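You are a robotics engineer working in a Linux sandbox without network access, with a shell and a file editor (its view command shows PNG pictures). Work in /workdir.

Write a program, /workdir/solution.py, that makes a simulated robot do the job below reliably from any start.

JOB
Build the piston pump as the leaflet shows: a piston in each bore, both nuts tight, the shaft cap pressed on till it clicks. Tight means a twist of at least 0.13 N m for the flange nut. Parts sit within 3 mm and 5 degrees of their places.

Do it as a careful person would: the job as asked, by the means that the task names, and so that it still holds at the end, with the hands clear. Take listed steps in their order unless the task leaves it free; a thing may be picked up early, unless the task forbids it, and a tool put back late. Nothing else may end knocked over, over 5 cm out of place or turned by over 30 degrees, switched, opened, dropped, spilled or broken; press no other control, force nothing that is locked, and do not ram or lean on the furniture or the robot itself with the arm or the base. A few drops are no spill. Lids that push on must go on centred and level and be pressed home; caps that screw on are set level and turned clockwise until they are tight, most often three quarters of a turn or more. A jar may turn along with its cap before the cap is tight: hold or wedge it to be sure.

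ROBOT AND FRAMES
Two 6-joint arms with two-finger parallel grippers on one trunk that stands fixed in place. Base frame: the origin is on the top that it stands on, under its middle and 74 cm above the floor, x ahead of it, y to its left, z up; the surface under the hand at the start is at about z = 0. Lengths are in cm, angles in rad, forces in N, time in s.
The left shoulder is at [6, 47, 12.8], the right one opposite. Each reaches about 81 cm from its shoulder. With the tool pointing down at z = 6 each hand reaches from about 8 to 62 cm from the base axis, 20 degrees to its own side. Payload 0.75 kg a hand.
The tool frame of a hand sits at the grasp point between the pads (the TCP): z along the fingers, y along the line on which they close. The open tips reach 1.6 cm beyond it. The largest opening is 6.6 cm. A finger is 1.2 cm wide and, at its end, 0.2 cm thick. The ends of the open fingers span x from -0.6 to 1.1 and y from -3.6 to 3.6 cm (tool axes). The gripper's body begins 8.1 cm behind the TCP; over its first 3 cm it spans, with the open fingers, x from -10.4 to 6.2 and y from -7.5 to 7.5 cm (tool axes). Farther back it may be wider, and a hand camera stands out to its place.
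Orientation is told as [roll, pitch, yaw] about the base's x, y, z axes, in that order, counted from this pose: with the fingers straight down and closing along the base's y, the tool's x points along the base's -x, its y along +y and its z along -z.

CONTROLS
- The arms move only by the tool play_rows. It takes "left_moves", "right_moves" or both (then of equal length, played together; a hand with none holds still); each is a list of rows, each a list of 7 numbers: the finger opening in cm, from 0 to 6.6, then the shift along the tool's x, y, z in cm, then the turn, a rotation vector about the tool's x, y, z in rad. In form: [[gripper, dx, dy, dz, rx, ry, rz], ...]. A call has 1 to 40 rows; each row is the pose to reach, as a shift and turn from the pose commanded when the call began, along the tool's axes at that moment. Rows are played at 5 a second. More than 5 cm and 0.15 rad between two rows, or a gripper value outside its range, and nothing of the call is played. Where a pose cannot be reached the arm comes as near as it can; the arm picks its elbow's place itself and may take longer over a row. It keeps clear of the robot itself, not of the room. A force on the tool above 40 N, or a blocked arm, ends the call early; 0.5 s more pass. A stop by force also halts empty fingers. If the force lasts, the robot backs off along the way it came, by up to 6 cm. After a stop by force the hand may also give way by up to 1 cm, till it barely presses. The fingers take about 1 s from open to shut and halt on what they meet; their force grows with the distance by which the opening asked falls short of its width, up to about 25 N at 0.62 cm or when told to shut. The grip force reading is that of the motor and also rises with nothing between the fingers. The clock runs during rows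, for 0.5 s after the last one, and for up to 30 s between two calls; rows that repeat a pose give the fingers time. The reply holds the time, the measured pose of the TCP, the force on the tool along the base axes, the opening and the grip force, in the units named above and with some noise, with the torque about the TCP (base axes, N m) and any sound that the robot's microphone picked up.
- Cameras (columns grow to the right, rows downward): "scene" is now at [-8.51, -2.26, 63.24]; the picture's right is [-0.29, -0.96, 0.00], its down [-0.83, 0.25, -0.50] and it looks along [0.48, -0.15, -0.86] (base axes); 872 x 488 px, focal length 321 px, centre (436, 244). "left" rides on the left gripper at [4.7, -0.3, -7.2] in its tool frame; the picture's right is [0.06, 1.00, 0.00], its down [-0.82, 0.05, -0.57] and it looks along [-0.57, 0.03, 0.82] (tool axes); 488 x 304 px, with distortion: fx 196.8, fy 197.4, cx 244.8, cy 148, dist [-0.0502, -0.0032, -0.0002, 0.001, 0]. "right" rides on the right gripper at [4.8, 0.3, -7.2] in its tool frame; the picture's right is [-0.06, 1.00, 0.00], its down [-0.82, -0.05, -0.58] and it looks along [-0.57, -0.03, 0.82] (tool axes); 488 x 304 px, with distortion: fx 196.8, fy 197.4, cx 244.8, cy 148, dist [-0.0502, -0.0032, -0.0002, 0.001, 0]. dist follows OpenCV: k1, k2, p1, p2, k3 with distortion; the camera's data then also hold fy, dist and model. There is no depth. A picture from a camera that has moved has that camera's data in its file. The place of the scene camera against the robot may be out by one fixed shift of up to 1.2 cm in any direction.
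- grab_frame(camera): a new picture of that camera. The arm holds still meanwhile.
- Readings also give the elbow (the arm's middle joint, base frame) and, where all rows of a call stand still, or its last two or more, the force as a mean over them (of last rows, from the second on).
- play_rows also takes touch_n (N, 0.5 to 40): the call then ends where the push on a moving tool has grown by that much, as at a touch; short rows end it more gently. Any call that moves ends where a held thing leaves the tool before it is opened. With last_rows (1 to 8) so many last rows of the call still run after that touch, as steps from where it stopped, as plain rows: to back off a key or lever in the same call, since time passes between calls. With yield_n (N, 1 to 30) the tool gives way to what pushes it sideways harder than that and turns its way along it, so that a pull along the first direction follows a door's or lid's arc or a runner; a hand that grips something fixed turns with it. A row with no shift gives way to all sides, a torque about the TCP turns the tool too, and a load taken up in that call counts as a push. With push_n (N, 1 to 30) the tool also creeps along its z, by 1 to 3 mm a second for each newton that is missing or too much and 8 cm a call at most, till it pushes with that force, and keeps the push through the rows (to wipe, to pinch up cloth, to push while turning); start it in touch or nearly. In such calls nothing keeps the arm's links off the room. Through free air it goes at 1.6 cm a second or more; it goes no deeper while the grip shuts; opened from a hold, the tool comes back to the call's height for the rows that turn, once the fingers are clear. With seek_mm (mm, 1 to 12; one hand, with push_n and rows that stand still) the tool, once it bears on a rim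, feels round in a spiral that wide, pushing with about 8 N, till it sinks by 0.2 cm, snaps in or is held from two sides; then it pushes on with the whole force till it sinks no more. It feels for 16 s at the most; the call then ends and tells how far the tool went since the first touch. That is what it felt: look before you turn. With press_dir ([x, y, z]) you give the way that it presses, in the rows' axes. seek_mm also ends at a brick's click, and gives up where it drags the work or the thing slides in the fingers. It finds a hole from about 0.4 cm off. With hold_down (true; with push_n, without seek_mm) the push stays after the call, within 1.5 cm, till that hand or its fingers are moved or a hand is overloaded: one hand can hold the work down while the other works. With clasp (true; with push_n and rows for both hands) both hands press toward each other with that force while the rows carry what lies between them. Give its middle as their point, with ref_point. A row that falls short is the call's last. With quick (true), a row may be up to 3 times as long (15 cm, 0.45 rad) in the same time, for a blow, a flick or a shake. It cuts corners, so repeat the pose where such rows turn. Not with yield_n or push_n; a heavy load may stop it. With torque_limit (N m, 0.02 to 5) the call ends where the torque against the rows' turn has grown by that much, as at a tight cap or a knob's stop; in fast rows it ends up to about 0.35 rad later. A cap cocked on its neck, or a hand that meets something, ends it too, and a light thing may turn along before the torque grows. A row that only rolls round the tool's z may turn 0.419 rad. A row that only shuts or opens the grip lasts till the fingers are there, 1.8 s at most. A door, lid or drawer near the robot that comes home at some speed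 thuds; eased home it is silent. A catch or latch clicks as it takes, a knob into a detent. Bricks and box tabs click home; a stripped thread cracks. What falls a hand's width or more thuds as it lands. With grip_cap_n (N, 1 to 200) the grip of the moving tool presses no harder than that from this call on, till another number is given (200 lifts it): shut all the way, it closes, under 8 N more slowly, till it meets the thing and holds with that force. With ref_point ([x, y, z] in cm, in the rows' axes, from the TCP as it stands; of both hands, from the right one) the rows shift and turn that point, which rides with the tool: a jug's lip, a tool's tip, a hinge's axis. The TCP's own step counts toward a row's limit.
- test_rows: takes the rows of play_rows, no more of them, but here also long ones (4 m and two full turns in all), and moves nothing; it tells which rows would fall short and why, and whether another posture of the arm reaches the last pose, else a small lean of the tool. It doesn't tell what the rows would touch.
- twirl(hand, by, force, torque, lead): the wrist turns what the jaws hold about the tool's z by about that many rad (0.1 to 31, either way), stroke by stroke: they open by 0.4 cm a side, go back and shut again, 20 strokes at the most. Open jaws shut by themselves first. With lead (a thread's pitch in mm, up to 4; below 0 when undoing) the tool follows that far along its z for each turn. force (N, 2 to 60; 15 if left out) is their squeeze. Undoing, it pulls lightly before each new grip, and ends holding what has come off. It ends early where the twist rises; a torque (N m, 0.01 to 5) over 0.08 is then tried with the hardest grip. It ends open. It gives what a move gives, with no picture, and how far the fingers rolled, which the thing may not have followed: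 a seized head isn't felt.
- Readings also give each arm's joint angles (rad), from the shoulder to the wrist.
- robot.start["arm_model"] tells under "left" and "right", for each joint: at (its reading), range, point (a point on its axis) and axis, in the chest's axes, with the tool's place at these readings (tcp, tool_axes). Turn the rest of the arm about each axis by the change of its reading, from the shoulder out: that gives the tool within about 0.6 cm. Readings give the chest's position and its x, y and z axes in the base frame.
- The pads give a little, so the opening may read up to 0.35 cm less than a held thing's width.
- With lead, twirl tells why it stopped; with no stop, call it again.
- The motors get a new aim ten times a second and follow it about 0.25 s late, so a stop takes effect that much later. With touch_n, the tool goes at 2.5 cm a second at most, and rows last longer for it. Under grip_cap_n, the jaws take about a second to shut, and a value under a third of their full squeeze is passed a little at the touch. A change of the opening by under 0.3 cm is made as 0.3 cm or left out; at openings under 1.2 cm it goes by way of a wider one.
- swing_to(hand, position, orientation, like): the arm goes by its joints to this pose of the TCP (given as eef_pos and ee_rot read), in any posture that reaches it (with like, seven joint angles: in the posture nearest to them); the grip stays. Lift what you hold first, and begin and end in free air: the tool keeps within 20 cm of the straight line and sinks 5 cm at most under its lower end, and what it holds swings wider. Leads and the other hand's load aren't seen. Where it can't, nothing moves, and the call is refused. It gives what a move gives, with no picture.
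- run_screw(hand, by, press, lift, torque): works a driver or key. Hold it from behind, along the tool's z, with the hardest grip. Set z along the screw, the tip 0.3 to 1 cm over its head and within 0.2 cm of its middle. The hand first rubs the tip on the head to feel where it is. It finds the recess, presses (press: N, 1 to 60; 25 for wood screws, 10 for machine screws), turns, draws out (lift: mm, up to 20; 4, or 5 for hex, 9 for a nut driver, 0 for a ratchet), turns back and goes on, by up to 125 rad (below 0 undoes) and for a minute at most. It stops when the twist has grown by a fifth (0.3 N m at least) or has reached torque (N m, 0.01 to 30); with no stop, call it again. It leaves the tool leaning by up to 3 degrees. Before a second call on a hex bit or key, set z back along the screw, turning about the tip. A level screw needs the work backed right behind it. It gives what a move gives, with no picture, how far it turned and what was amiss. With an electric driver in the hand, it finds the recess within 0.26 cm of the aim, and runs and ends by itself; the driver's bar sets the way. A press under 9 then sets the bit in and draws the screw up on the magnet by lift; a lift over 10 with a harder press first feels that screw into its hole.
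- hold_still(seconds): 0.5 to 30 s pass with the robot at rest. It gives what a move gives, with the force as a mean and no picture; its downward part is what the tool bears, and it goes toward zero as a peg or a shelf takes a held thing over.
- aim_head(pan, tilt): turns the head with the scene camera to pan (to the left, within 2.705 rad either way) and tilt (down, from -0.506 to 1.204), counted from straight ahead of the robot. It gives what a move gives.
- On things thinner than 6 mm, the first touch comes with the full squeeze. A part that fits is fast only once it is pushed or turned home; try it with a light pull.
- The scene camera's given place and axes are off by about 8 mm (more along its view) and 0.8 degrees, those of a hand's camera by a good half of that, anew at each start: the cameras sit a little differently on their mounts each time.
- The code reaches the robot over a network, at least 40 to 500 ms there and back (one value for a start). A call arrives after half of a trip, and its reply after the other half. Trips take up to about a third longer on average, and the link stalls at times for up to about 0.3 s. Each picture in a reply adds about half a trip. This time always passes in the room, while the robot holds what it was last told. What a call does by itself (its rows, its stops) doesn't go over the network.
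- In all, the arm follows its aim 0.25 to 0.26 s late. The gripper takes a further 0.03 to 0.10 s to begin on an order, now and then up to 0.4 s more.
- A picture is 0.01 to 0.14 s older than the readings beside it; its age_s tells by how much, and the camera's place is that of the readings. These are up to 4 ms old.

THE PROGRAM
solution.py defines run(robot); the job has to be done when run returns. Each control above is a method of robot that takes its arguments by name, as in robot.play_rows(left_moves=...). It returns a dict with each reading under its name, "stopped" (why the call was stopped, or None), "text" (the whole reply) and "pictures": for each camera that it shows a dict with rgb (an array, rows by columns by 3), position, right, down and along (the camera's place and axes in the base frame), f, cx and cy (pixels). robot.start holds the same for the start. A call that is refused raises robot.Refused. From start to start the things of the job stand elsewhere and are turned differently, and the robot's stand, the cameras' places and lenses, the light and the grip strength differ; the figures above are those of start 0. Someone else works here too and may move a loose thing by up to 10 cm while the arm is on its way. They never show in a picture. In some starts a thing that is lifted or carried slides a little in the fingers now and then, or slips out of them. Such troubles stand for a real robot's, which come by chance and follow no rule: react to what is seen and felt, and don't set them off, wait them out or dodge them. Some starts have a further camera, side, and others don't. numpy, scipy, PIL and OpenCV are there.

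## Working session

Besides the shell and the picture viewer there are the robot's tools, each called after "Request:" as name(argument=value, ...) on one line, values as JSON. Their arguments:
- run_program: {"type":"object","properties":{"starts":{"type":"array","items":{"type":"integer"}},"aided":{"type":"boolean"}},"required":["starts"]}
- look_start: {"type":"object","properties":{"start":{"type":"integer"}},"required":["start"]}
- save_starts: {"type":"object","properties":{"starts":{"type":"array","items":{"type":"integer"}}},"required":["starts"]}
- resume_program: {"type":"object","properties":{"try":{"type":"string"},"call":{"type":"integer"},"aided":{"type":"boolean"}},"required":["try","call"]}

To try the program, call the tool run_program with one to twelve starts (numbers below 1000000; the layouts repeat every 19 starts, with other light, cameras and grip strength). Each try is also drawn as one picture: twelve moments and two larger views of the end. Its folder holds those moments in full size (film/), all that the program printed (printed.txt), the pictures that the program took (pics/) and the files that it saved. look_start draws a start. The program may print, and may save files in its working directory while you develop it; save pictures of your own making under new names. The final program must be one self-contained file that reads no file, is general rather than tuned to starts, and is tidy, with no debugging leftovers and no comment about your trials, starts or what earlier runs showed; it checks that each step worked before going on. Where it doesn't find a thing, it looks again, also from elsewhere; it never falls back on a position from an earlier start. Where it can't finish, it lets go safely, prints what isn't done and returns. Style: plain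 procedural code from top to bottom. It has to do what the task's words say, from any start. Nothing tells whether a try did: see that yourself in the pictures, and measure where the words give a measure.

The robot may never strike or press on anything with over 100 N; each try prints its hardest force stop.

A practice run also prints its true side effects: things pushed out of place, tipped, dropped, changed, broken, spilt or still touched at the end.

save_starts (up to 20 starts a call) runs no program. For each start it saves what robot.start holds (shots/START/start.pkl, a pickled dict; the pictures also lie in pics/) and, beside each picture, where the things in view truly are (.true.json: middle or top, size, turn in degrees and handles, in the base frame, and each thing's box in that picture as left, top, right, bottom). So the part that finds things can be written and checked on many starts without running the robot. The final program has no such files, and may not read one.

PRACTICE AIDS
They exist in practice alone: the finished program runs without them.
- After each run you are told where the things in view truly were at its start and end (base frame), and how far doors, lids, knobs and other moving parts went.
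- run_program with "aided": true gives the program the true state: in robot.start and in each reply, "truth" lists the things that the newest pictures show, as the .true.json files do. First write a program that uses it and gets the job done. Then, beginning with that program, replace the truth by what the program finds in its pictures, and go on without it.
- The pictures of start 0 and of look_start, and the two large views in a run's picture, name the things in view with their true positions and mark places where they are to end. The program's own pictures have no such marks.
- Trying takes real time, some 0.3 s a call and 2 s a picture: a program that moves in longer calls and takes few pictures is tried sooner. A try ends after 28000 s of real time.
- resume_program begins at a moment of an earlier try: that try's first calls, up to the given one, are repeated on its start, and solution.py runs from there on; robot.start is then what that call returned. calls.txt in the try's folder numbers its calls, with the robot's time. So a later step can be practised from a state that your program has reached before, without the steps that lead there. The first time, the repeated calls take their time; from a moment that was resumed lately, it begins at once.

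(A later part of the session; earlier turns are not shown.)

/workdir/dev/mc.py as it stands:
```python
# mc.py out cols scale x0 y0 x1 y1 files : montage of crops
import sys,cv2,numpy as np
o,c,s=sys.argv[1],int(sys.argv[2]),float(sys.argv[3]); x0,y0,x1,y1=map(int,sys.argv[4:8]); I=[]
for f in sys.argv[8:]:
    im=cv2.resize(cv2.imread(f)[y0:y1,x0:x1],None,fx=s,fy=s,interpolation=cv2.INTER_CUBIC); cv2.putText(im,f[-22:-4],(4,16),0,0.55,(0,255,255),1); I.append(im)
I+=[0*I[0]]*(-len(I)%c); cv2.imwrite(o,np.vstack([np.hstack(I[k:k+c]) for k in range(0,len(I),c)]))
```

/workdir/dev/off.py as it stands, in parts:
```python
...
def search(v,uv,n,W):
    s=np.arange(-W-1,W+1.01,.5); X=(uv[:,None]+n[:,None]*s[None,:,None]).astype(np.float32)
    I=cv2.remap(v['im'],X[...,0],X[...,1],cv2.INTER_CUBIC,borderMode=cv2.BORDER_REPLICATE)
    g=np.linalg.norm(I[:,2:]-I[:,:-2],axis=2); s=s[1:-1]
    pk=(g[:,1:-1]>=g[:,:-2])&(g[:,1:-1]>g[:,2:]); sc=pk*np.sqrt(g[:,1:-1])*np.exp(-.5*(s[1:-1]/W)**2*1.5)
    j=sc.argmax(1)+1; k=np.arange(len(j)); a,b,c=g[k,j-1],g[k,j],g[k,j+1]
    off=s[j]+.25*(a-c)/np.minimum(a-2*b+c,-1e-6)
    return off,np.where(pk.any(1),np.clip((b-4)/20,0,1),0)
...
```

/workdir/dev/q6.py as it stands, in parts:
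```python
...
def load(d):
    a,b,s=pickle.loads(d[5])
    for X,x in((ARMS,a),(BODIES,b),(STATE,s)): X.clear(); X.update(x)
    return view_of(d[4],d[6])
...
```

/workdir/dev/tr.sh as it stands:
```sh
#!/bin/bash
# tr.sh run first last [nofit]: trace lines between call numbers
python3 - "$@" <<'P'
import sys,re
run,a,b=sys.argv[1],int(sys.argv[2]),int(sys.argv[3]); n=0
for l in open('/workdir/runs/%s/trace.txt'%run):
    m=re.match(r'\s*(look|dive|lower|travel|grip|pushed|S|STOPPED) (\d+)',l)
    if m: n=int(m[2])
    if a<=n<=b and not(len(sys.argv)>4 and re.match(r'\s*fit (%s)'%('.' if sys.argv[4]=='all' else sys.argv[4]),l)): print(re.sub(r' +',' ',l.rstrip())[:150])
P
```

```bash
cd /workdir/dev; cat ins.py; python3 ins.py 051 'retainer|collar|valve|barrel' | cut -c1-170; python3 mc.py /tmp/a.png 2 1.2 280 60 860 460 ../runs/051_start13/o126.jpg ../runs/051_start13/o128.jpg ../runs/051_start13/o137.jpg ../runs/051_start13/o139.jpg
```

```text
import sys,re,glob
for f in sorted(glob.glob('/workdir/runs/%s_start*/trace.txt'%sys.argv[1])):
    out=None
    for l in open(f):
        if l.startswith('PUT'):
            out=[f.split('/')[-2][9:],l[4:14]] if re.search(sys.argv[2],l) else None; D=[]
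        if out is None: continue
        m=re.match(r'\s*dive (\d+) \[(.*?)\]',l)
        if m: D.append((m[1],m[2].split()))
        m=re.match(r'\s*lower (\d+) \[(.*?)\] lag \[(.*?)\] \[(.*?)\]',l)
        if m:
            if D: out.append('@%s n%d gate[%s]'%(D[-1][0],len(D),' '.join(D[-1][1]))); D=[]
            out.append('%.0f'%float(m[3].split()[2]))
        m=re.match(r'\s*pushed \d+ left (\S+)',l)
        if m: out.append('L'+m[1])
        m=re.match(r'\s*tilt (\S+)',l)
        if m: out.append('t'+m[1])
        m=re.match(r'\s*rests .*\[(.*)\]',l)
        if m or 'MISHAP' in l: print(' '.join(out),'R',' '.join(m[1].split()) if m else 'MISHAP'); out=None
11 valve plat @46 n5 gate[-0.4 -1. 0.1] -0 0 L0.02 R 0. -0.01 -0.01 0. -0. -0.
11 barrel bas @69 n5 gate[-0.4 0.5 0.] -0 L-0.02 R -0.04 -0.01 0.02 0. -0. 0.01
11 collar bar @92 n7 gate[-0. 0.5 0.2] -1 L-0.10 R 0.02 0.02 -0.02 0. 0. -0.
11 retainer b R 0.02 0.11 0.07 -0. 0.01 0.01
11 piston 1 b t-0.000 t0.002 t0.012 t0.042 R 0. 0. 4. -0. -0. 0.
11 piston 4 b t-0.003 t0.001 t0.006 t0.007 t0.028 t0.041 R 0. 0. 4. -0. -0. -0.
11 piston 6 b @205 n3 gate[1. -0.5 2.8] 6 7 7 14 8 9 L-0.45 R 0. 0. 1.8 -0. 0. -0.
12 valve plat @51 n5 gate[0. 0.1 1.1] 1 1 3 L0.01 R 0.02 0.01 0.01 0. -0.01 -0.
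12 barrel bas @75 n4 gate[0.9 0.3 0.9] 3 2 L-0.15 R -0.01 -0.03 0. -0. -0. -0.01
12 collar bar @96 n4 gate[-0.3 -0.3 -0.1] 0 1 L-0.10 R -0.03 0.11 -0.01 -0. 0.01 0.
12 retainer b R 0.01 0.05 0.06 -0. 0.01 0.
12 piston 1 b t0.001 t-0.000 t0.014 t0.024 t0.035 R -0. -0. 4. -0. 0. 0.
12 piston 4 b t0.017 t0.009 t0.013 t0.017 t0.018 t0.025 t0.004 R 0. 0. 4. -0. -0. -0.
12 piston 6 b @221 n4 gate[1.4 -1. 3.2] 7 7 8 9 10 9 L-0.25 R 0. 0. 1.8 -0. -0. -0.
13 valve plat @51 n4 gate[-0.9 0.8 0.3] -0 1 4 6 L0.11 R -0.04 -0.04 -0.01 0. -0. 0.
13 barrel bas @87 n3 gate[0.7 0.2 1.5] 1 1 L-0.10 R 0.01 -0.02 0.02 -0. -0. 0.01
13 collar bar @107 n3 gate[-0.3 0.7 0.7] 1 2 L-0.08 R -0.08 -0.08 0.03 0. 0.01 -0.
14 valve plat @51 n5 gate[-1.3 0.5 -0.2] -1 L-0.01 R -0.05 0.01 -0. 0.01 -0.01 0.
14 barrel bas R MISHAP
14 barrel bas @87 n5 gate[0. 0. -0.7] 1 2 L-0.08 R 0.04 0.03 -0.01 0. -0.01 0.
14 collar bar @110 n6 gate[-0.5 0.5 -0.3] -0 L-0.04 R 0.03 -0.02 0.01 0.01 -0. -0.
14 retainer b R 0.11 0.05 0.11 0. -0. -0.
14 piston 1 b t0.035 R -0. -0. 4. -0. -0. -0.
14 piston 4 b t0.002 t0.006 t0.005 t0.007 t0.016 t0.035 R 0. 0. 4. -0. 0. 0.
14 piston 6 b @226 n5 gate[0.4 0.1 3.] 4 3 4 1 L-0.22 R 0. 0. 1.8 -0. -0. 0.
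15 valve plat @47 n3 gate[0.2 -0.1 0.6] -1 0 L0.02 R -0.01 -0.04 0. 0. -0. 0.
15 barrel bas @68 n3 gate[0.2 0.1 -0.1] -0 L-0.00 R -0.05 -0.02 0.03 -0. -0.01 -0.
15 collar bar @87 n3 gate[0.1 -0.1 -0.1] 1 1 L-0.12 R 0.02 0.09 0.02 0.01 0. 0.
15 retainer b R -0.08 0.02 0.06 0. 0. 0.
15 piston 1 b t0.000 t0.003 t0.030 t0.050 R -0. -0. 4. -0. -0. 0.
15 piston 4 b t0.028 t0.032 R 0. 0. 4. -0. -0. 0.
15 piston 6 b @189 n3 gate[0.8 0.1 2.8] 5 7 8 10 9 L-0.01 R 0. 0. 1.8 0. -0. -0.
17 valve plat @45 n4 gate[-0.8 1.3 0.8] -0 -0 L-0.00 R 0.02 0.04 0.01 0. -0. -0.
17 barrel bas @66 n3 gate[-1. -0.7 1.4] 2 2 L-0.11 R 0.05 0. 0.02 -0.01 -0.01 0.01
17 collar bar @88 n4 gate[-0.2 -0.8 -0.5] 0 2 L-0.03 R -0.1 -0.03 0.01 0. -0. -0.
18 valve plat @52 n6 gate[0.3 0.2 1.7] 6 10 12 L0.73 @63 n5 gate[0.4 0.2 2.7] 6 10 12 13 L0.60 @72 n2 gate[0.7 -0.3 1.7] 3 6 11 15 L0.48 @83 n4 gate[0.6 -1.2 2.4] 4 8 13 
18 valve plat @114 n4 gate[0. -0.1 -0.] -0 -0 L-0.02 R 0. 0. -0.01 0. 0. -0.
18 barrel bas @135 n4 gate[-0.9 0.2 -0.9] 0 L0.02 R 0.01 0. -0.01 -0.01 0. 0.01
18 collar bar @156 n5 gate[0.2 -0.3 0.2] -1 L-0.08 R 0.02 0.03 0.02 0. 0.01 -0.
18 retainer b @178 n3 gate[0.3 -0.7 3.] 2 5 7 L0.02 @188 n4 gate[0.8 0.2 3.3] 2 5 7 9 L0.01 R 0.11 -0.16 0.3 0.15 0.07 -0.
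18 retainer b @210 n3 gate[0.2 -0.2 3.4] 3 6 6 L-0.15 R 0.02 -0.06 0.08 -0. 0. 0.
18 piston 1 b t0.006 t0.008 t-0.000 t0.003 t0.015 t0.022 t0.039 R 0. -0. 4. -0. -0. 0.
18 piston 4 b t0.004 t0.006 t0.002 t0.000 t-0.003 t0.005 t0.008 R -0. 0. 4. 0. 0. -0.
18 piston 6 b @314 n4 gate[1.6 -0.2 1.9] 3 3 5 4 4 L-0.29 R -0. -0. 1.8 0. -0. -0.
21 valve plat @48 n3 gate[-0.6 0. 0.6] -0 0 L0.01 R -0.01 0.01 -0.04 0.01 -0.01 0.
21 barrel bas @69 n3 gate[-0.3 -0.3 0.6] -0 L-0.01 R -0.04 -0.06 0.02 0.01 -0. -0.01
21 collar bar @89 n4 gate[0.6 -0. 0.1] 1 2 L-0.10 R -0.06 0.03 0. 0. 0.01 0.
21 retainer b R 0. -0. 0.09 0.01 0. 0.
21 piston 1 b t0.072 R 0. -0. 4. 0. 0. 0.
21 piston 4 b t0.019 t0.050 R -0. -0. 4. -0. -0. -0.
21 piston 6 b @185 n4 gate[0.3 1.2 2.8] 3 4 4 2 L-0.09 R -0. -0. 1.8 0. 0. -0.
23 valve plat @47 n4 gate[0.2 0.5 2.9] 5 9 11 11 12 L0.47 @60 n5 gate[0.1 0.8 1.6] 2 5 8 8 L-0.10 R MISHAP
23 barrel bas @87 n3 gate[-0.4 0.6 -0.7] -0 L-0.02 R 0.02 0.07 0.02 0. -0.01 0.
23 collar bar @112 n7 gate[-0.2 0.1 1.5] 1 2 L-0.11 R -0.03 -0.02 0.01 -0. 0.01 -0.01
23 retainer b R -0.04 -0.02 0.06 -0.01 0.01 -0.
23 piston 1 b t0.021 t0.027 t0.043 R -0. 0. 4. 0. -0. 0.
23 piston 4 b t0.077 R -0. 0. 4. 0. 0. -0.
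23 piston 6 b @229 n5 gate[0.7 -0.3 1.2] 4 4 4 5 5 L-0.16 R 0. 0. 1.8 0. -0. -0.
23 piston 2 b @266 n7 gate[2.6 -0.7 2.6] 3 3 5 5 4 L-0.18 R -0. 0. 1.8 0. -0. -0.
```

View /tmp/a.png

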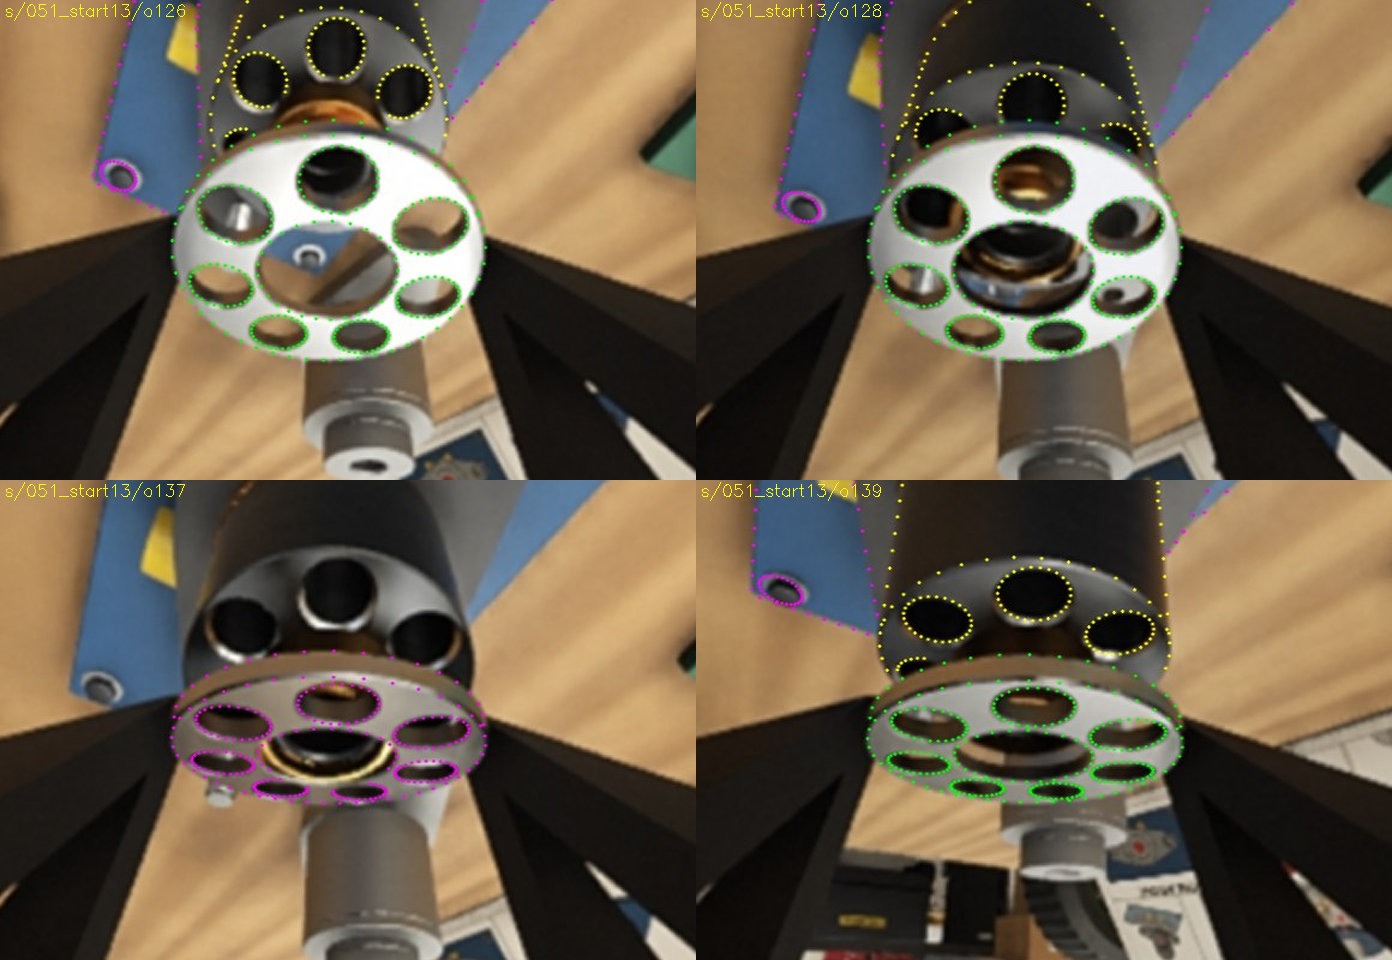

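```bash
cd /workdir/dev; cat > rot.py <<'P'
import sys,re,glob,numpy as np
from scipy.spatial.transform import Rotation as R
for f in sorted(glob.glob('/workdir/runs/%s_start*/trace.txt'%sys.argv[1])):
    name=None
    for l in open(f):
        if l.startswith('TAKE'): tk=l.split('[')[0][5:]; H=[]; name=None
        if l.startswith('PUT'): name=l[4:].split('[')[0]; pushed=0; out=[]
        m=re.match(r'\s*hold (\w+) \[(.*)\]',l)
        if m:
            v=np.array(m[2].split(),float); z=R.from_rotvec(v[3:]).as_matrix()[:,2]
            if H and name and pushed:
                out.append('%+.2f(L%s%s)'%(np.arctan2(z[0],z[2])-H[-1],left,'' if m[1]=='True' else '?')); pushed=0
            H.append(np.arctan2(z[0],z[2]))
        m=re.match(r'\s*pushed \d+ left (\S+)',l)
        if m: pushed=1; left=m[1]
        if name and (l.startswith('  rests') or 'MISHAP' in l or 'FAIL' in l):
            if re.search(sys.argv[2],name) and out and (len(out)>1 or abs(float(out[0][:5]))>0.025): print(f.split('/')[-2],tk,' '.join(out[:5]))
            name=None
P
python3 rot.py '05[01]' 'retainer|collar|valve|barrel|thrust|bearing|housing|cap|nut|shaft'; grep -ah "^TAKE" ../runs/05[01]_*/trace.txt | grep -av piston | awk '{n=$2; for(i=1;i<=NF;i++) if($i=="tilt") t=$(i+1); c[n" "t]++} END{for(k in c) print k,c[k]}' | sort | tr '\n' ';'
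```

```text
050_start0 piston 6 left tilt 0.15  -0.03(L-0.13)
050_start1 piston 5 left tilt 0.00  -0.11(L-0.93)
050_start10 piston 2 left tilt 0.00  -0.03(L-0.19)
050_start10 piston 3 left tilt 0.00  -0.03(L-0.08)
050_start10 shaft right tilt 0.45  +0.08(L4.12) +0.02(L3.98) +0.21(L3.84) +0.13(L-0.08)
050_start3 retainer left tilt 0.30  +0.21(L0.11)
050_start7 retainer left tilt 0.30  +0.05(L0.25)
050_start7 piston 5 left tilt 0.45  -0.03(L-0.19)
050_start7 bearing right tilt 0.00  +0.06(L-0.01)
050_start8 retainer left tilt 0.00  +0.15(L-0.07)
050_start8 shaft right tilt 0.45  +0.05(L0.03)
050_start8 bearing right tilt 0.30  +0.04(L0.03)
050_start8 housing right tilt 0.60  +0.04(L2.94) +0.03(L0.07)
050_start9 retainer left tilt 0.30  +0.32(L0.17)
050_start9 piston 6 left tilt 0.45  -0.06(L-0.02)
050_start9 piston 2 left tilt 0.30  -0.07(L-0.09)
050_start9 piston 5 left tilt 0.45  -0.04(L0.02)
051_start12 piston 6 left tilt 0.60  -0.05(L-0.25)
051_start13 retainer left tilt 0.30  +0.37(L0.11) +0.34(L0.04) +0.00(L-1.46?)
051_start15 piston 6 left tilt 0.60  -0.03(L-0.01)
051_start16 valve plate left tilt 0.15  +0.50(L0.91) +0.48(L0.96) +0.19(L2.42) +0.00(L1.89?) -0.00(L1.68)
051_start18 valve plate right tilt 0.00  +0.26(L0.73) +0.50(L0.60) +0.00(L0.48) +0.36(L0.58)
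051_start18 retainer right tilt 0.00  +0.05(L0.02) +0.14(L0.01)
051_start18 retainer right tilt 0.00  +0.05(L-0.15)
051_start18 piston 6 right tilt 0.15  -0.04(L-0.29)
051_start21 collar right tilt 0.00  -0.04(L-0.10)
051_start21 piston 6 left tilt 0.45  -0.07(L-0.09)
051_start23 valve plate right tilt 0.00  +0.00(L0.47?) +0.00(L-0.10?)
051_start23 collar left tilt 0.00  -0.04(L-0.11)
051_start23 piston 6 right tilt 0.15  -0.03(L-0.16)
051_start23 piston 2 right tilt 0.60  -0.06(L-0.18)
051_start29 valve plate left tilt 0.00  +0.25(L0.69) +0.00(L0.74?) +0.44(L0.47) +0.02(L0.75) +0.00(L1.04)
barrel 0.00 28;barrel 0.30 2;bearing 0.00 1;bearing 0.30 2;cap 0.00 1;collar 0.00 14;collar 0.15 4;housing 0.30 1;housing 0.60 1;nut 0.00 1;nut 0.15 1;retainer 0.00 11;retainer 0.30 10;shaft 0.00 1;shaft 0.45 2;thrust 0.00 5;thrust 0.45 1;valve 0.00 13;valve 0.15 10;
```

```bash
cd /workdir/dev; python3 - <<'P'
import json,glob,numpy as np
for s in range(19):
    T={}
    for f in glob.glob('/workdir/shots/%d/pics/*.true.json'%s):
        for t in json.load(open(f))['things']: T[t['name']]=t['centre']
    d={n:(np.hypot(c[0]-6,c[1]-47),np.hypot(c[0]-6,c[1]+47)) for n,c in T.items()}
    far=sorted(d,key=lambda n:-min(d[n]))
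    b=[n for n in T if 'base' in n or 'body' in n]
    print(s,len(T),[(n[:9],round(min(d[n]),1)) for n in far[:4]],[(n,T[n][:2]) for n in b])
P
./tr.sh 051_start17 100 135 'ev|left fingers|right fingers|barrel|housing|base' | grep -a -A46 "TAKE retainer" | cut -c1-120; grep -a '!!' ../runs/051_start17/trace.txt | cut -c1-200 | head
```

```text
0 10 [('thrust pl', np.float64(46.8)), ('retainer ', np.float64(42.7)), ('valve pla', np.float64(39.9)), ('cylinder ', np.float64(33.6))] []
1 12 [('leaflet', np.float64(66.5)), ('thrust pl', np.float64(48.3)), ('pump hous', np.float64(47.7)), ('retainer ', np.float64(43.6))] []
2 14 [('thrust pl', np.float64(48.5)), ('retainer ', np.float64(43.6)), ('plate hol', np.float64(43.6)), ('cylinder ', np.float64(41.2))] []
3 14 [('leaflet', np.float64(72.2)), ('thrust pl', np.float64(53.9)), ('retainer ', np.float64(47.8)), ('plate hol', np.float64(47.8))] []
4 10 [('cylinder ', np.float64(45.1)), ('flange nu', np.float64(34.8)), ('thrust pl', np.float64(33.2)), ('guide col', np.float64(32.2))] []
5 13 [('thrust pl', np.float64(51.0)), ('pump hous', np.float64(47.6)), ('cylinder ', np.float64(45.6)), ('retainer ', np.float64(44.8))] []
6 10 [('cylinder ', np.float64(71.8)), ('flange nu', np.float64(70.3)), ('guide col', np.float64(66.8)), ('shaft bea', np.float64(63.3))] []
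7 10 [('thrust pl', np.float64(56.7)), ('retainer ', np.float64(48.5)), ('pump hous', np.float64(41.6)), ('valve pla', np.float64(40.5))] []
8 13 [('thrust pl', np.float64(47.8)), ('pump hous', np.float64(47.6)), ('cylinder ', np.float64(46.8)), ('retainer ', np.float64(43.4))] []
9 10 [('thrust pl', np.float64(59.2)), ('retainer ', np.float64(52.9)), ('valve pla', np.float64(47.2)), ('pump hous', np.float64(46.1))] []
10 10 [('thrust pl', np.float64(49.2)), ('retainer ', np.float64(45.2)), ('pump hous', np.float64(44.8)), ('valve pla', np.float64(42.5))] []
11 10 [('thrust pl', np.float64(56.1)), ('retainer ', np.float64(51.5)), ('valve pla', np.float64(48.1)), ('piston', np.float64(39.2))] []
12 10 [('thrust pl', np.float64(57.3)), ('retainer ', np.float64(51.1)), ('valve pla', np.float64(45.7)), ('pump hous', np.float64(36.9))] []
13 10 [('thrust pl', np.float64(60.2)), ('retainer ', np.float64(53.0)), ('valve pla', np.float64(46.1)), ('pump hous', np.float64(43.7))] []
14 14 [('leaflet', np.float64(66.7)), ('thrust pl', np.float64(55.7)), ('retainer ', np.float64(47.8)), ('plate hol', np.float64(47.8))] []
15 15 [('leaflet', np.float64(69.8)), ('thrust pl', np.float64(48.3)), ('pump hous', np.float64(46.7)), ('retainer ', np.float64(43.4))] []
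16 10 [('thrust pl', np.float64(52.7)), ('retainer ', np.float64(47.6)), ('piston', np.float64(43.8)), ('valve pla', np.float64(43.5))] []
17 10 [('thrust pl', np.float64(54.4)), ('retainer ', np.float64(49.0)), ('pump hous', np.float64(46.3)), ('valve pla', np.float64(44.6))] []
18 10 [('piston', np.float64(51.7)), ('cylinder ', np.float64(40.1)), ('pump hous', np.float64(35.3)), ('thrust pl', np.float64(34.6))] []
TAKE retainer left tilt 0.30 [43.55 14.24 2.06]
 travel 116 left [43.54 14.24 14.17] miss [0.16 0.09 0.01] t 189.0
 look 117 left
 fit plate rack 0.55/0.86 [ 0.09 0.08 -0.08 0. -0. 0. ]
 fit plate rack 0.56/0.86 [ 0.09 0.07 -0.07 0. 0. 0.01]
 fit retainer 0.43/0.89 [ 0.01 0.02 -0.03 0.01 0. -0. ]
 fit retainer 0.46/0.89 [-0.02 0.07 0.05 0.01 0.01 -0.04]
 dive 118 [1.2 0.4 0. ] rot [-1. 3. 0.] n 3 trim [-1. -1. 7. -1. -6. 0.]
 look 119 left
 fit plate rack 0.30/0.76 [-0.02 0.05 0.04 -0. 0. 0. ]
 fit plate rack 0.30/0.76 [-0.02 0.05 0.04 0. 0. 0.01]
!! MISHAP plate rack ['carry', 'take', 'check_place'] [43.68 14.39 0.02]
== checkpoint mishap119 call 119 t 192.4 cpu 25
 fit LOSE plate rack
 grip 120 6.6 -> width 6.59 force 0.1
 slide 121 [43.61 14.12 9.02]
 LOOK AT [43.68 14.39 0. ] 24 0
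 travel 122 left [36.88 20.28 24. ] miss [-0.02 0.02 -0.05] t 197.7
 look 123 left
 fit plate rack 0.30/0.99 [-0.15 -0.22 -0.01 0. -0. 0. ]
 fit plate rack 0.45/0.99 [ 0.16 0.2 0.01 -0. 0. 0. ]
 LOOK AT [43.53 14.52 0. ] 28 0
 travel 124 left [36.73 20.41 28. ] miss [0.08 0.03 0. ] t 199.3
 look 125 left
 fit plate rack 0.31/1.00 [-0.33 -0.23 -0.05 0. -0. -0. ]
 fit plate rack 0.42/1.00 [ 0.16 -0.08 0. 0. 0. 0.03]
 LOOK AT [52.68 14.39 0. ] 24 0
 travel 126 left [45.31 19.54 24. ] miss [ 0.4 -0.24 -0.05] t 201.2
 look 127 left
 fit plate rack 0.27/0.97 [-0.34 -0.14 -0.04 0. 0. -0. ]
 fit plate rack 0.41/0.95 [ 0.14 -0.16 -0. -0. 0. 0.04]
 LOOK AT [34.68 14.39 0. ] 24 0
 travel 128 left [28.74 21.15 24. ] miss [-0.03 0.11 -0.08] t 203.7
 look 129 left
 fit piston rack 0.63/0.59 [ 0.02 0.02 -0.02 -0. 0. -0. ]
 fit plate rack 0.33/0.92 [-0.17 0.19 0.03 -0. -0. -0. ]
 fit plate rack 0.43/0.98 [0.22 0.06 0.01 0. 0. 0.03]
 LOOK AT [43.68 26.39 0. ] 24 0
 travel 130 left [35.79 30.71 24. ] miss [ 0.06 0.07 -0.24] t 205.9
 look 131 left
 LOOK AT [44.11 20.68 0. ] 28 0
 travel 132 left [36.7 25.8 28. ] miss [ 0.1 -0.16 0.02] t 207.5
 look 133 left
 LOOK AT [43.68 2.39 0. ] 24 0
 travel 134 left [35.94 11.56 24. ] miss [0.17 0.09 0.16] t 209.7
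 look 135 left
 fit plate rack 0.31/0.87 [-0.19 -0.2 -0.02 0. 0. 0.01]
!! STOPPED 102 stopped in row 6 (left hand): the held thing left the tool; the commanded pose is now the 
!! MISHAP retainer ['slide', 'follow', 'send'] [43.62 14.25  6.41]
!! FOUND retainer plate rack [43.55 14.24  2.06  0.03 -0.01 -1.73]
!! MISHAP plate rack ['carry', 'take', 'check_place'] [43.68 14.39  0.02]
!! FAIL retainer Stuck('the retainer was not found') [('install', 1644), ('find', 1358)]
!! END OK
```

```bash
cd /workdir/dev; ls ../runs/051_start17/ | grep '^o' | sed -n 25,40p | tr '\n' ' '; ./tr.sh 051_start17 94 115 'ev|left fingers|right fingers|barrel|housing|base' | cut -c1-120 | head -60; python3 mc.py /tmp/a.png 2 0.85 100 0 1000 560 ../runs/051_start17/o099.jpg ../runs/051_start17/o106.jpg ../runs/051_start17/o117.jpg ../runs/051_start17/o123.jpg
```

```text
o069.jpg o072.jpg o074.jpg o076.jpg o081.jpg o083.jpg o085.jpg o091.jpg o094.jpg o097.jpg o099.jpg o107.jpg o109.jpg o111.jpg o113.jpg o115.jpg  look 94 right
 fit collar 0.72/1.00 [-0.09 -0.04 0.02 0. -0. -0.01]
 fit collar 0.72/1.00 [-0.09 -0.02 0.04 0.02 0.01 -0.11]
 rests collar [-0.1 -0.03 0.01 0. -0. -0. ]
== checkpoint s2 call 94 t 150.6 cpu 20
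STEP 3 retainer
TAKE retainer left tilt 0.30 [43.75 14.35 2.41]
 travel 95 right [ 32. -47. 36.] miss [0.08 0.16 0.16] t 155.6
 travel 96 left [43.74 14.35 14.17] miss [ 0.02 0.14 -0.19] t 159.4
 look 97 left
 fit plate rack 0.87/0.85 [-0.04 -0.02 0.06 -0. -0. 0. ]
 fit plate rack 0.88/0.85 [-0.04 -0.02 0.07 -0. -0. 0.01]
 fit retainer 0.94/0.88 [-0.01 -0.01 0.03 0. -0. 0. ]
 fit retainer 0.95/0.88 [-0.01 -0.01 0.03 0. -0. 0. ]
 dive 98 [-0.6 -0.5 2.3] rot [-2. -1. -2.] n 3 trim [ 0. 0. 5. -1. -6. 2.]
 look 99 left
 fit plate rack 0.79/0.78 [-0.03 0.02 0.07 -0. -0. 0. ]
 fit plate rack 0.81/0.78 [-0.03 0.02 0.07 -0. -0. 0.01]
 fit retainer 0.83/1.00 [-0. -0.01 0.01 0. -0. -0. ]
 fit retainer 0.83/1.00 [-0. -0.01 0.01 0. -0. -0. ]
 dive 100 [-0. 0.4 -1.5] rot [-0. -3. 1.] n 4 trim [-1. -1. 5. -0. -6. 1.]
 grip 101 0 -> width 5.69 force 25.5
!! STOPPED 102 stopped in row 6 (left hand): the held thing left the tool; the commanded pose is now the
!! MISHAP retainer ['slide', 'follow', 'send'] [43.62 14.25 6.41]
== checkpoint mishap102 call 102 t 169.4 cpu 21
 fit LOSE retainer
 grip 103 1.2 -> width 1.19 force 0.1
 slide 104 [43.72 14.08 12.62]
 LOOK AT [43.62 14.25 0. ] 24 0
 travel 106 left [36.83 20.16 24. ] miss [-0.2 -0.09 -0.05] t 175.2
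 look 107 left
 fit plate rack 0.83/0.97 [ 0.05 0.02 0. -0. -0. -0. ]
 fit retainer 0.36/1.00 [ 0.16 -0.1 -0.08 0.01 0. -0.18]
 LOOK AT [52.62 14.25 0. ] 24 0
 travel 108 left [45.26 19.43 24. ] miss [ 0.07 -0.15 0.01] t 177.6
 look 109 left
 fit plate rack 0.79/0.88 [-0.01 -0. -0.05 -0. 0. -0. ]
 fit retainer 0.33/1.00 [ 0.16 -0.17 0.11 0. 0. -0.13]
 LOOK AT [34.62 14.25 0. ] 24 0
 travel 110 left [28.7 21.03 24. ] miss [ 0.12 0.09 -0.05] t 180.4
 look 111 left
 fit plate rack 0.81/0.95 [-0. 0. 0.06 0. 0. -0. ]
 fit piston rack 0.64/0.59 [ 0.01 0.03 -0.09 0. 0. -0. ]
 fit retainer 0.34/1.00 [ 0.18 -0.05 -0.11 0.01 0.01 -0.22]
 LOOK AT [43.62 26.25 0. ] 24 0
 travel 112 left [35.74 30.6 24. ] miss [-0.04 -0.14 -0.08] t 183.2
 look 113 left
 fit retainer 0.32/0.67 [ 0.35 -0.31 0.47 0.01 -0. -0.03]
 fit retainer 0.33/0.32 [ 0.11 0.19 -0.06 0.04 0.01 -0.01]
 fit retainer 0.39/0.31 [-0.39 -0.48 0.04 0.07 0. -0.04]
 fit retainer 0.35/0.32 [ 0.01 0.12 -0.11 0.05 -0.03 0.02]
 fit retainer 0.36/0.32 [-0.16 -0.1 0.04 0.01 0.01 0.04]
 fit retainer 0.33/0.32 [-0.18 0. 0.03 0.01 -0.01 -0.15]
 LOOK AT [43.62 2.25 0. ] 24 0
 travel 114 left [35.9 11.44 24. ] miss [ 0.36 0.05 -0.07] t 186.3
 look 115 left
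 fit plate rack 0.84/0.89 [ 0.03 0.03 -0.01 -0. 0. 0. ]
 fit retainer 0.52/1.00 [ 0.17 -0.13 -0.37 0.03 0.01 -0.06]
!! FOUND retainer plate rack [43.55 14.24 2.06 0.03 -0.01 -1.73]
TAKE retainer left tilt 0.30 [43.55 14.24 2.06][ WARN:0@0.015] global loadsave.cpp:275 findDecoder imread_('../runs/051_start17/o106.jpg'): can't open/read file: check file path/integrity
Traceback (most recent call last):
  File "/workdir/dev/mc.py", line 5, in <module>
    im=cv2.resize(cv2.imread(f)[y0:y1,x0:x1],None,fx=s,fy=s,interpolation=cv2.INTER_CUBIC); cv2.putText(im,f[-22:-4],(4,16),0,0.55,(0,255,255),1); I.append(im)
                  ~~~~~~~~~~~~~^^^^^^^^^^^^^
TypeError: 'NoneType' object is not subscriptable
```

```bash
cd /workdir/dev; python3 mc.py /tmp/a.png 2 1.1 220 60 860 460 ../runs/051_start17/o099.jpg ../runs/051_start17/o107.jpg ../runs/051_start17/o117.jpg ../runs/051_start17/o123.jpg; ls ../runs/051_start17/ | grep -v '^o'; grep -a -i -E "retainer|holder" ../runs/051_start17/*.txt | grep -av trace | head
```

```text
calls.txt
ck.pkl
film
film.png
log.pkl
pics
printed.txt
solution.py
trace.txt
../runs/051_start17/printed.txt:Stopped, because the retainer was not found. Not done: retainer, piston in bore 1, piston in bore 6, piston in bore 2, piston in bore 5, piston in bore 7, piston in bore 3, shaft, thrust plate, bearing, housing, nuts, cap
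../runs/051_start17/printed.txt:102 MISHAP retainer ['slide', 'follow', 'send'] [43.62 14.25  6.41]
../runs/051_start17/printed.txt:115 FOUND retainer plate rack [43.55 14.24  2.06  0.03 -0.01 -1.73]
../runs/051_start17/printed.txt:182 FAIL retainer Stuck('the retainer was not found') [('install', 1644), ('find', 1358)]
```

View /tmp/a.png

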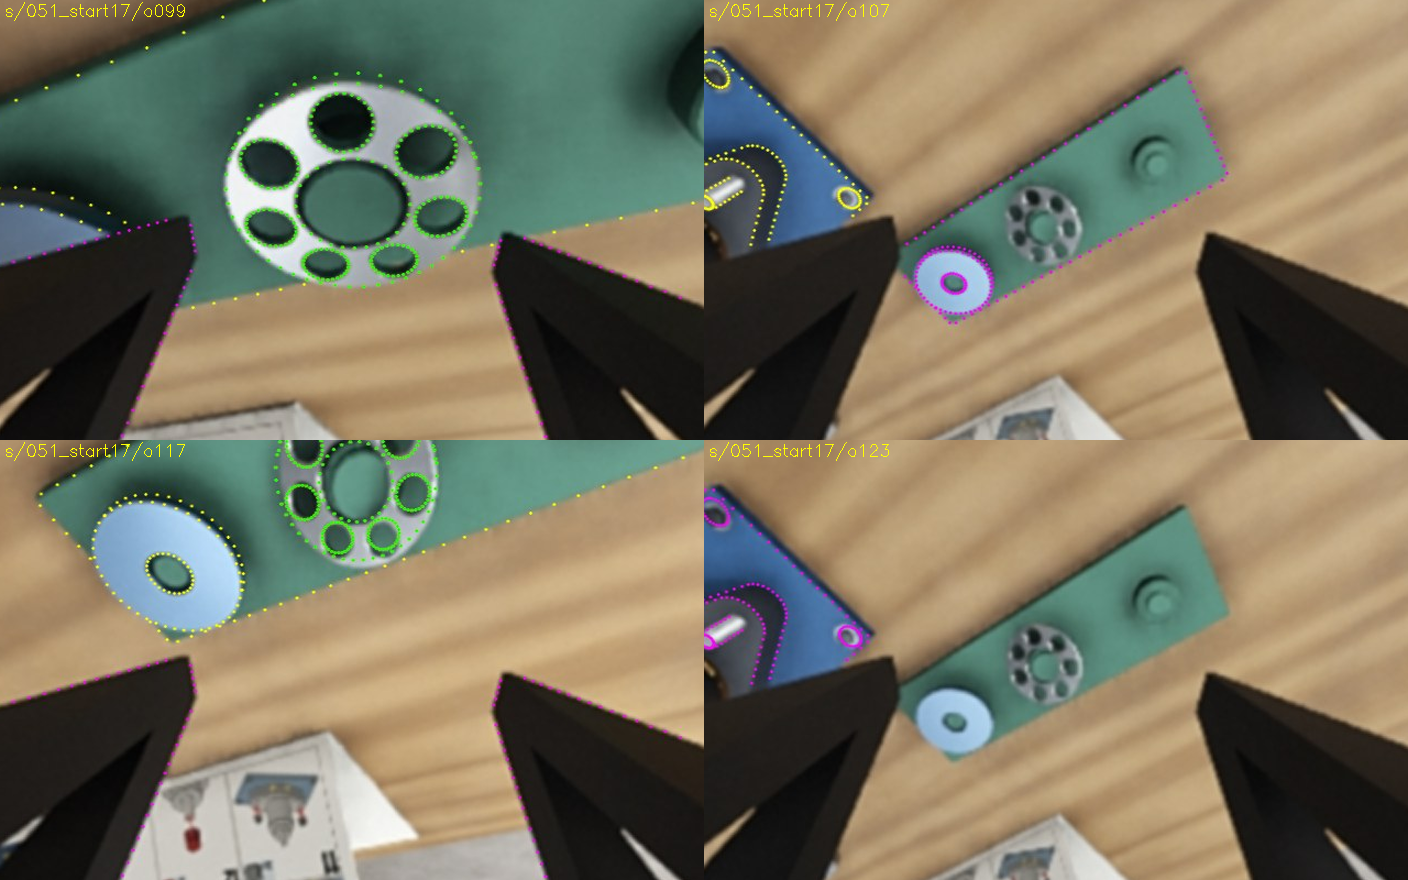

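```bash
cd /workdir/dev; python3 - <<'P'
import pickle,cv2,numpy as np
L=pickle.load(open('/workdir/runs/051_start17/log.pkl','rb'))
ims=[]
for n,(cx,cy) in ((97,(245,40)),(99,(245,100)),(117,(245,40)),(119,(245,100))):
    im=np.asarray(L[n][2]['pictures']['left']['rgb'])[...,::-1]
    y0=max(0,cy-70); ims.append(cv2.resize(im[y0:y0+140,cx-85:cx+85],None,fx=4,fy=4,interpolation=cv2.INTER_CUBIC))
cv2.imwrite('/tmp/a.png',np.vstack([np.hstack(ims[:2]),np.hstack(ims[2:])]))
im=cv2.imread('/workdir/runs/051_start17/film.png'); print(im.shape)
P
ls ../runs/051_start17/film | tr '\n' ' '
```

```text
(1000, 1280, 3)
00_0s.png 01_23s.png 02_43s.png 03_63s.png 04_83s.png 05_103s.png 06_122s.png 07_146s.png 08_175s.png 09_210s.png 10_249s.png 11_291s.png 
```

View /tmp/a.png

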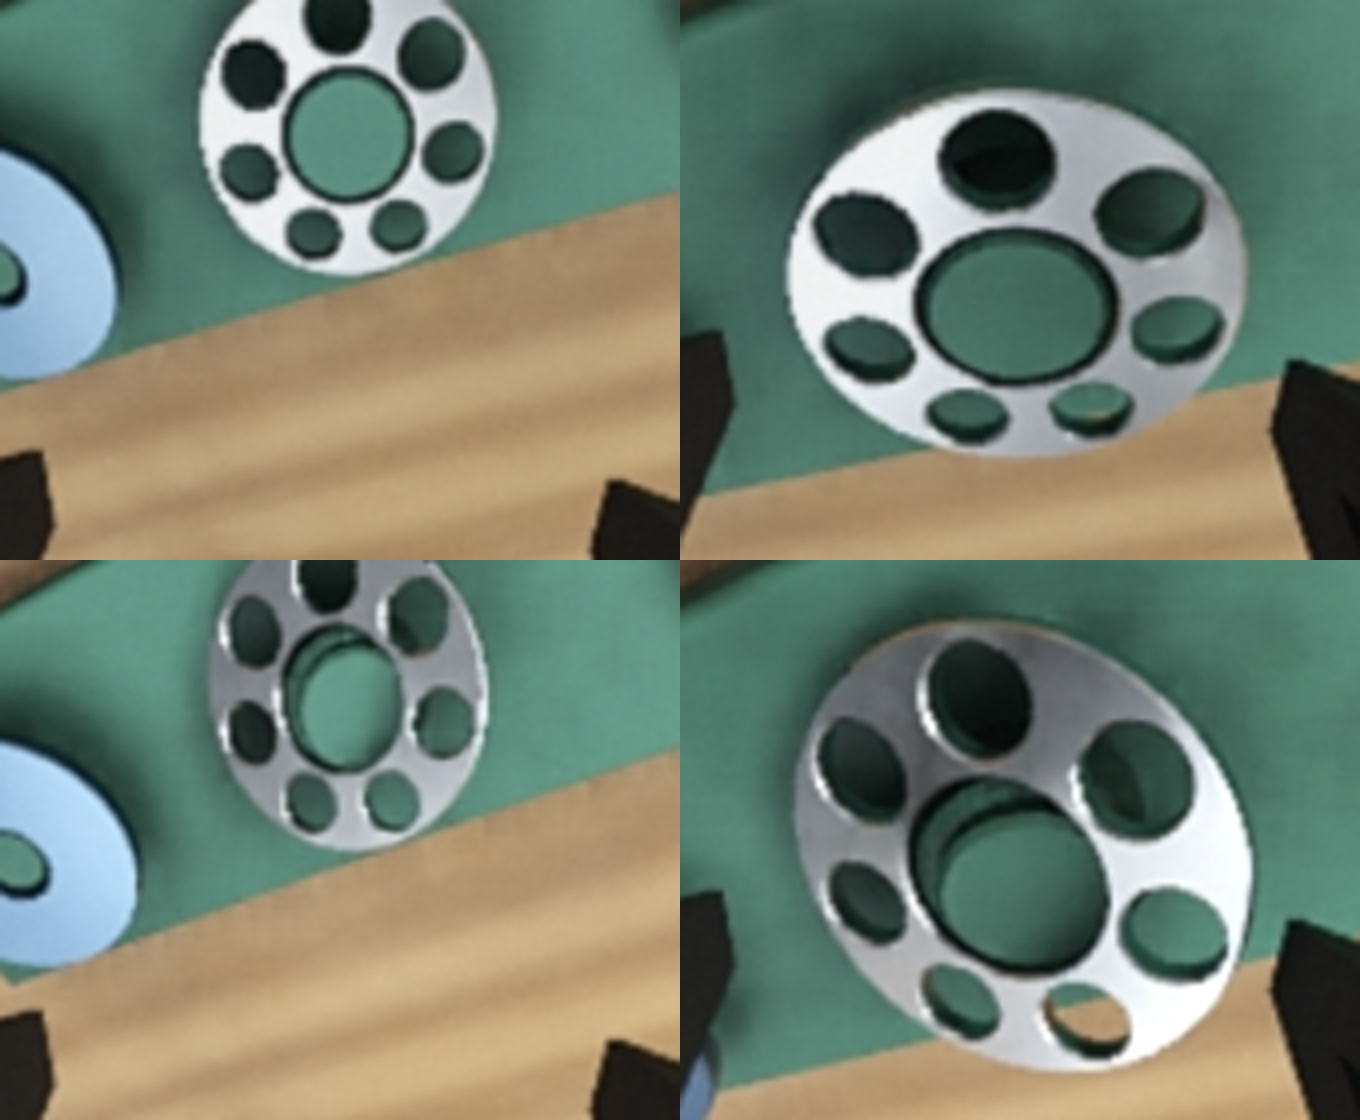

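```bash
cd /workdir/dev; grep -a -E "look |fit barrel 0.[4-9]|SURVEY|LOOK AT|travel" ../runs/051_start6/trace.txt | sed 's/  */ /g' | cut -c1-60 | tr '\n' '|' | cut -c1-3800; echo; grep -a -E "look |fit plate rack|fit valve" ../runs/051_start23/trace.txt | sed 's/  */ /g' | cut -c1-28 | head -34 | tr '\n' '|'; python3 - <<'P'
import cv2
im=cv2.imread('/workdir/runs/051_start6/film.png'); cv2.imwrite('/tmp/a.png',im[520:])
P
```

```text
 look 6 left| look 8 left| look 10 left| look 12 left| look 14 left| look 16 left| look 19 right| look 21 right| look 23 right| look 25 right| look 27 right| look 29 right| travel 31 left [ 9.31 9.14 36. ] miss [ 0.07 0.04 -0.03] t | look 32 left| travel 33 left [-6.68 19.81 36. ] miss [-0.05 -0.05 -0.05] | look 34 left| travel 35 left [34.19 57.26 36. ] miss [-0.59 -0.04 0.38] t| look 36 left| travel 37 left [30.09 12.6 36. ] miss [-0.11 -0.02 0.26] t | look 38 left| travel 39 left [44.06 29.25 36. ] miss [0.05 0.06 0.09] t 7| look 40 left| travel 41 left [29.18 40.79 36. ] miss [ 0.05 -0.04 -0.06] | look 42 left| travel 43 left [19.77 27.34 36. ] miss [-0.04 0.02 0.17] t | look 44 left| travel 45 left [ 6. 23. 36.] miss [-0.09 -0.24 -0.27] t 83.| look 46 left| travel 47 left [24.78 11.68 36. ] miss [0.01 0.02 0.01] t 8| look 48 left| travel 49 left [39.1 21.14 36. ] miss [-0.05 -0.06 -0.09] t| look 50 left| travel 51 left [46.75 36.84 36. ] miss [ 0.01 -0.18 -0.05] | look 52 left| travel 53 left [32. 47. 36.] miss [0.07 0.03 0.03] t 96.2| travel 54 right [ 9.31 -9.14 36. ] miss [-0.09 -0.01 -0.08]| look 55 right| travel 56 right [ -6.68 -19.81 36. ] miss [-0. 0.04 0.14] t| look 57 right| travel 58 right [ 34.19 -57.26 36. ] miss [ 0.73 -0.21 -0.4| look 59 right| travel 60 right [ 30.09 -12.6 36. ] miss [-0.11 -0.03 -0.45| look 61 right|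 travel 62 right [ 44.06 -29.25 36. ] miss [-0.04 -0.03 0.2 | look 63 right| travel 64 right [ 29.18 -40.79 36. ] miss [ 0.02 -0.17 -0.0| look 65 right| travel 66 right [ 19.77 -27.34 36. ] miss [-0.19 -0.11 -0.0| look 67 right| travel 68 right [ 6. -23. 36.] miss [ 0.04 -0.35 0.32] t 12| look 69 right| travel 70 right [ 24.78 -11.68 36. ] miss [-0.16 0.08 0.01]| look 71 right| travel 72 right [ 39.1 -21.14 36. ] miss [-0.02 -0.06 -0.1 | look 73 right| travel 74 right [ 46.75 -36.84 36. ] miss [ 0.03 0.05 -0.04| look 75 right| travel 76 right [ 32. -47. 36.] miss [-0.11 -0.1 0.02] t 14|

 look 6 left| look 8 left| look 10 left| fit plate rack 0.57/1.00 [-| fit plate rack 0.59/1.00 [ | look 12 left| fit plate rack 0.46/0.86 [-| look 14 left| look 16 left| look 19 right| look 21 right| fit plate rack 0.48/0.57 [-| look 23 right| fit plate rack 0.47/0.85 [ | look 25 right| look 27 right| look 29 right| look 32 right| fit plate rack 0.57/0.30 [-| fit plate rack 0.59/0.30 [-| fit valve plate 0.53/1.00 [| fit valve plate 0.53/1.00 [| look 34 right| fit plate rack 0.46/0.29 [ | fit plate rack 0.47/0.29 [ | fit valve plate 0.42/1.00 [| fit valve plate 0.43/1.00 [| look 40 right| fit valve plate 0.41/1.00 [| fit valve plate 0.42/1.00 [| fit valve plate 0.43/1.00 [| look 42 right| fit valve plate 0.42/1.00 [| fit valve plate 0.43/1.00 [|
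```

View /tmp/a.png

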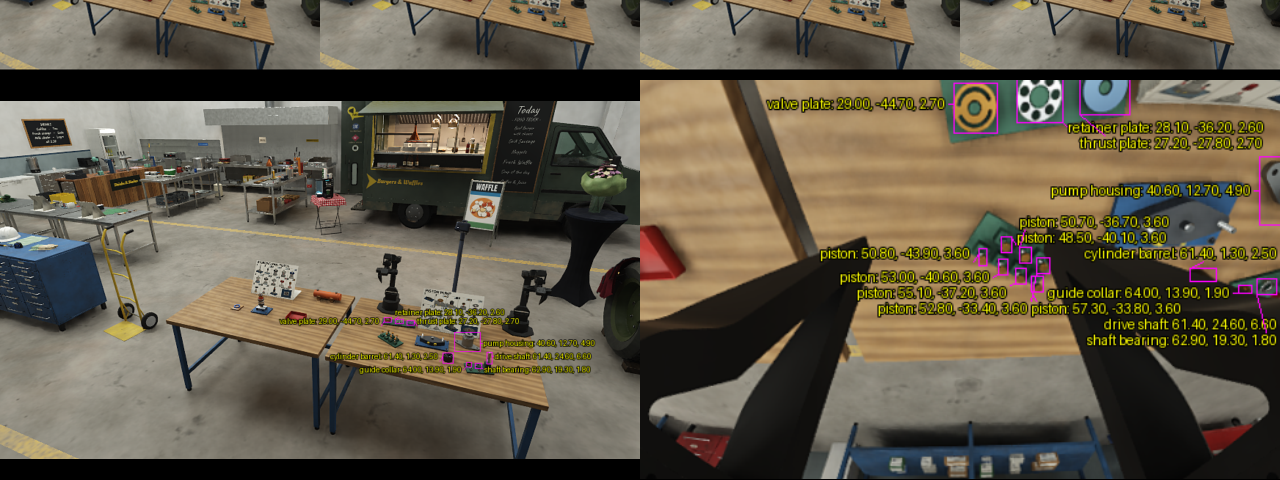

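```bash
cd /workdir/dev; cat ../runs/051_start6/printed.txt | cut -c1-200 | tail -4; ./tr.sh 051_start6 0 52 | cut -c1-32 | grep -a -v -E "0\.[0-3][0-9]/" | tr '\n' '|' | cut -c1-2500;  python3 mc.py /tmp/a.png 2 0.65 0 0 1080 672 ../runs/051_start6/o014.jpg ../runs/051_start6/o040.jpg ../runs/051_start6/o050.jpg ../runs/051_start6/o063.jpg
```

```text
Stopped, because the barrel was not found. Not done: valve plate, barrel, collar, retainer, piston in bore 1, piston in bore 6, piston in bore 2, piston in bore 5, piston in bore 7, piston in bore 3, 
76 END OK
 fit left fingers 0.96/1.00 [ 0.| fit right fingers 0.93/1.00 [-0| look 6 left| fit shaft rack 0.41/1.00 [-0.36| look 8 left| fit base 0.57/1.00 [-1.61 -1.02| fit base 0.56/1.00 [ 1.58 0.98 | fit housing 0.80/1.00 [ 0.16 0.| fit housing 0.57/1.00 [-0.44 2.| look 10 left| fit housing 0.76/0.86 [-0.45 -0| look 12 left| fit base 0.62/1.00 [ 0.05 0.04 | fit housing 0.81/0.98 [-0.04 0.| fit plate rack 0.44/0.93 [-1.01| fit plate rack 0.48/0.93 [ 0.98| fit shaft rack 0.49/1.00 [-0.06| look 14 left| fit base 0.62/0.64 [ 0.16 0.03 | fit housing 0.74/0.82 [-0.08 0.| fit plate rack 0.47/0.62 [-0.83| fit plate rack 0.42/0.70 [ 0.79| fit shaft rack 0.49/1.00 [-0.09| fit barrel 0.45/1.00 [-0.09 -0.| look 16 left| fit base 0.58/0.64 [ 0.29 0.13 | fit shaft rack 0.51/0.90 [-0.28| fit barrel 0.48/1.00 [-0.05 0.1| look 19 right| fit piston rack 0.47/1.00 [ 0.0| fit piston rack 0.40/1.00 [ 1.9| fit plate rack 0.85/1.00 [ 0.23| fit plate rack 0.53/1.00 [-0.24| fit barrel 0.46/0.04 [-1.22 -0.| look 21 right| fit shaft rack 0.45/1.00 [ 3.28| fit base 0.63/0.96 [ 0.15 0.81 | fit plate rack 0.82/0.85 [ 0.1 | fit housing 0.75/1.00 [-0.04 -0| fit piston rack 0.53/0.89 [ 0.4| fit piston rack 0.46/0.85 [ 1.5| look 23 right| fit base 0.70/0.67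 [-0.04 0.14 | look 25 right| fit base 0.71/0.96 [ 0.18 0.23 | fit shaft rack 0.47/0.95 [ 0.01| fit housing 0.73/1.00 [-0.02 -0| look 27 right| fit base 0.68/0.92 [ 0.1 0.07 -| fit shaft rack 0.44/0.83 [ 0.01| fit piston rack 0.60/0.43 [ 0.0| fit housing 0.82/0.99 [-0.03 0.| fit barrel 0.40/1.00 [ 0.17 -0.| look 29 right| fit piston rack 0.66/0.76 [ 0.1| fit base 0.65/0.76 [-0. -0.01 -| fit barrel 0.40/1.00 [ 0.55 0.1| fit barrel 0.44/0.09 [-2.34 0.3| travel 31 left [ 9.31 9.14 36. | look 32 left| fit base 0.64/0.62 [-0.14 -0.11| fit housing 0.77/0.70 [-0. 0.07| fit barrel 0.43/1.00 [ 0.15 -0.| travel 33 left [-6.68 19.81 36.| look 34 left| travel 35 left [34.19 57.26 36.| look 36 left| fit shaft rack 0.54/0.45 [ 0.32| travel 37 left [30.09 12.6 36. | look 38 left| fit base 0.63/1.00 [-0.14 0.04 | fit shaft rack 0.47/0.98 [ 0.18| fit plate rack 0.46/0.74 [ 0.03| fit barrel 0.43/1.00 [ 0.06 0.0| travel 39 left [44.06 29.25 36.| look 40 left| fit shaft rack 0.48/1.00 [ 0.22| fit base 0.55/0.83 [-0.02 -0.08| fit barrel 0.45/1.00 [ 0.02 0.1| travel 41 left [29.18 40.79 36.| look 42 left| fit shaft rack 0.45/1.00 [ 0.04| travel 43 left [19.77 27.34 36.| look 44 left| fit base 0.59/1.00 [-0.2 0.12 0| fit plate rack 0.42/0.61 [-0.05| fit housing 0.78/1
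```

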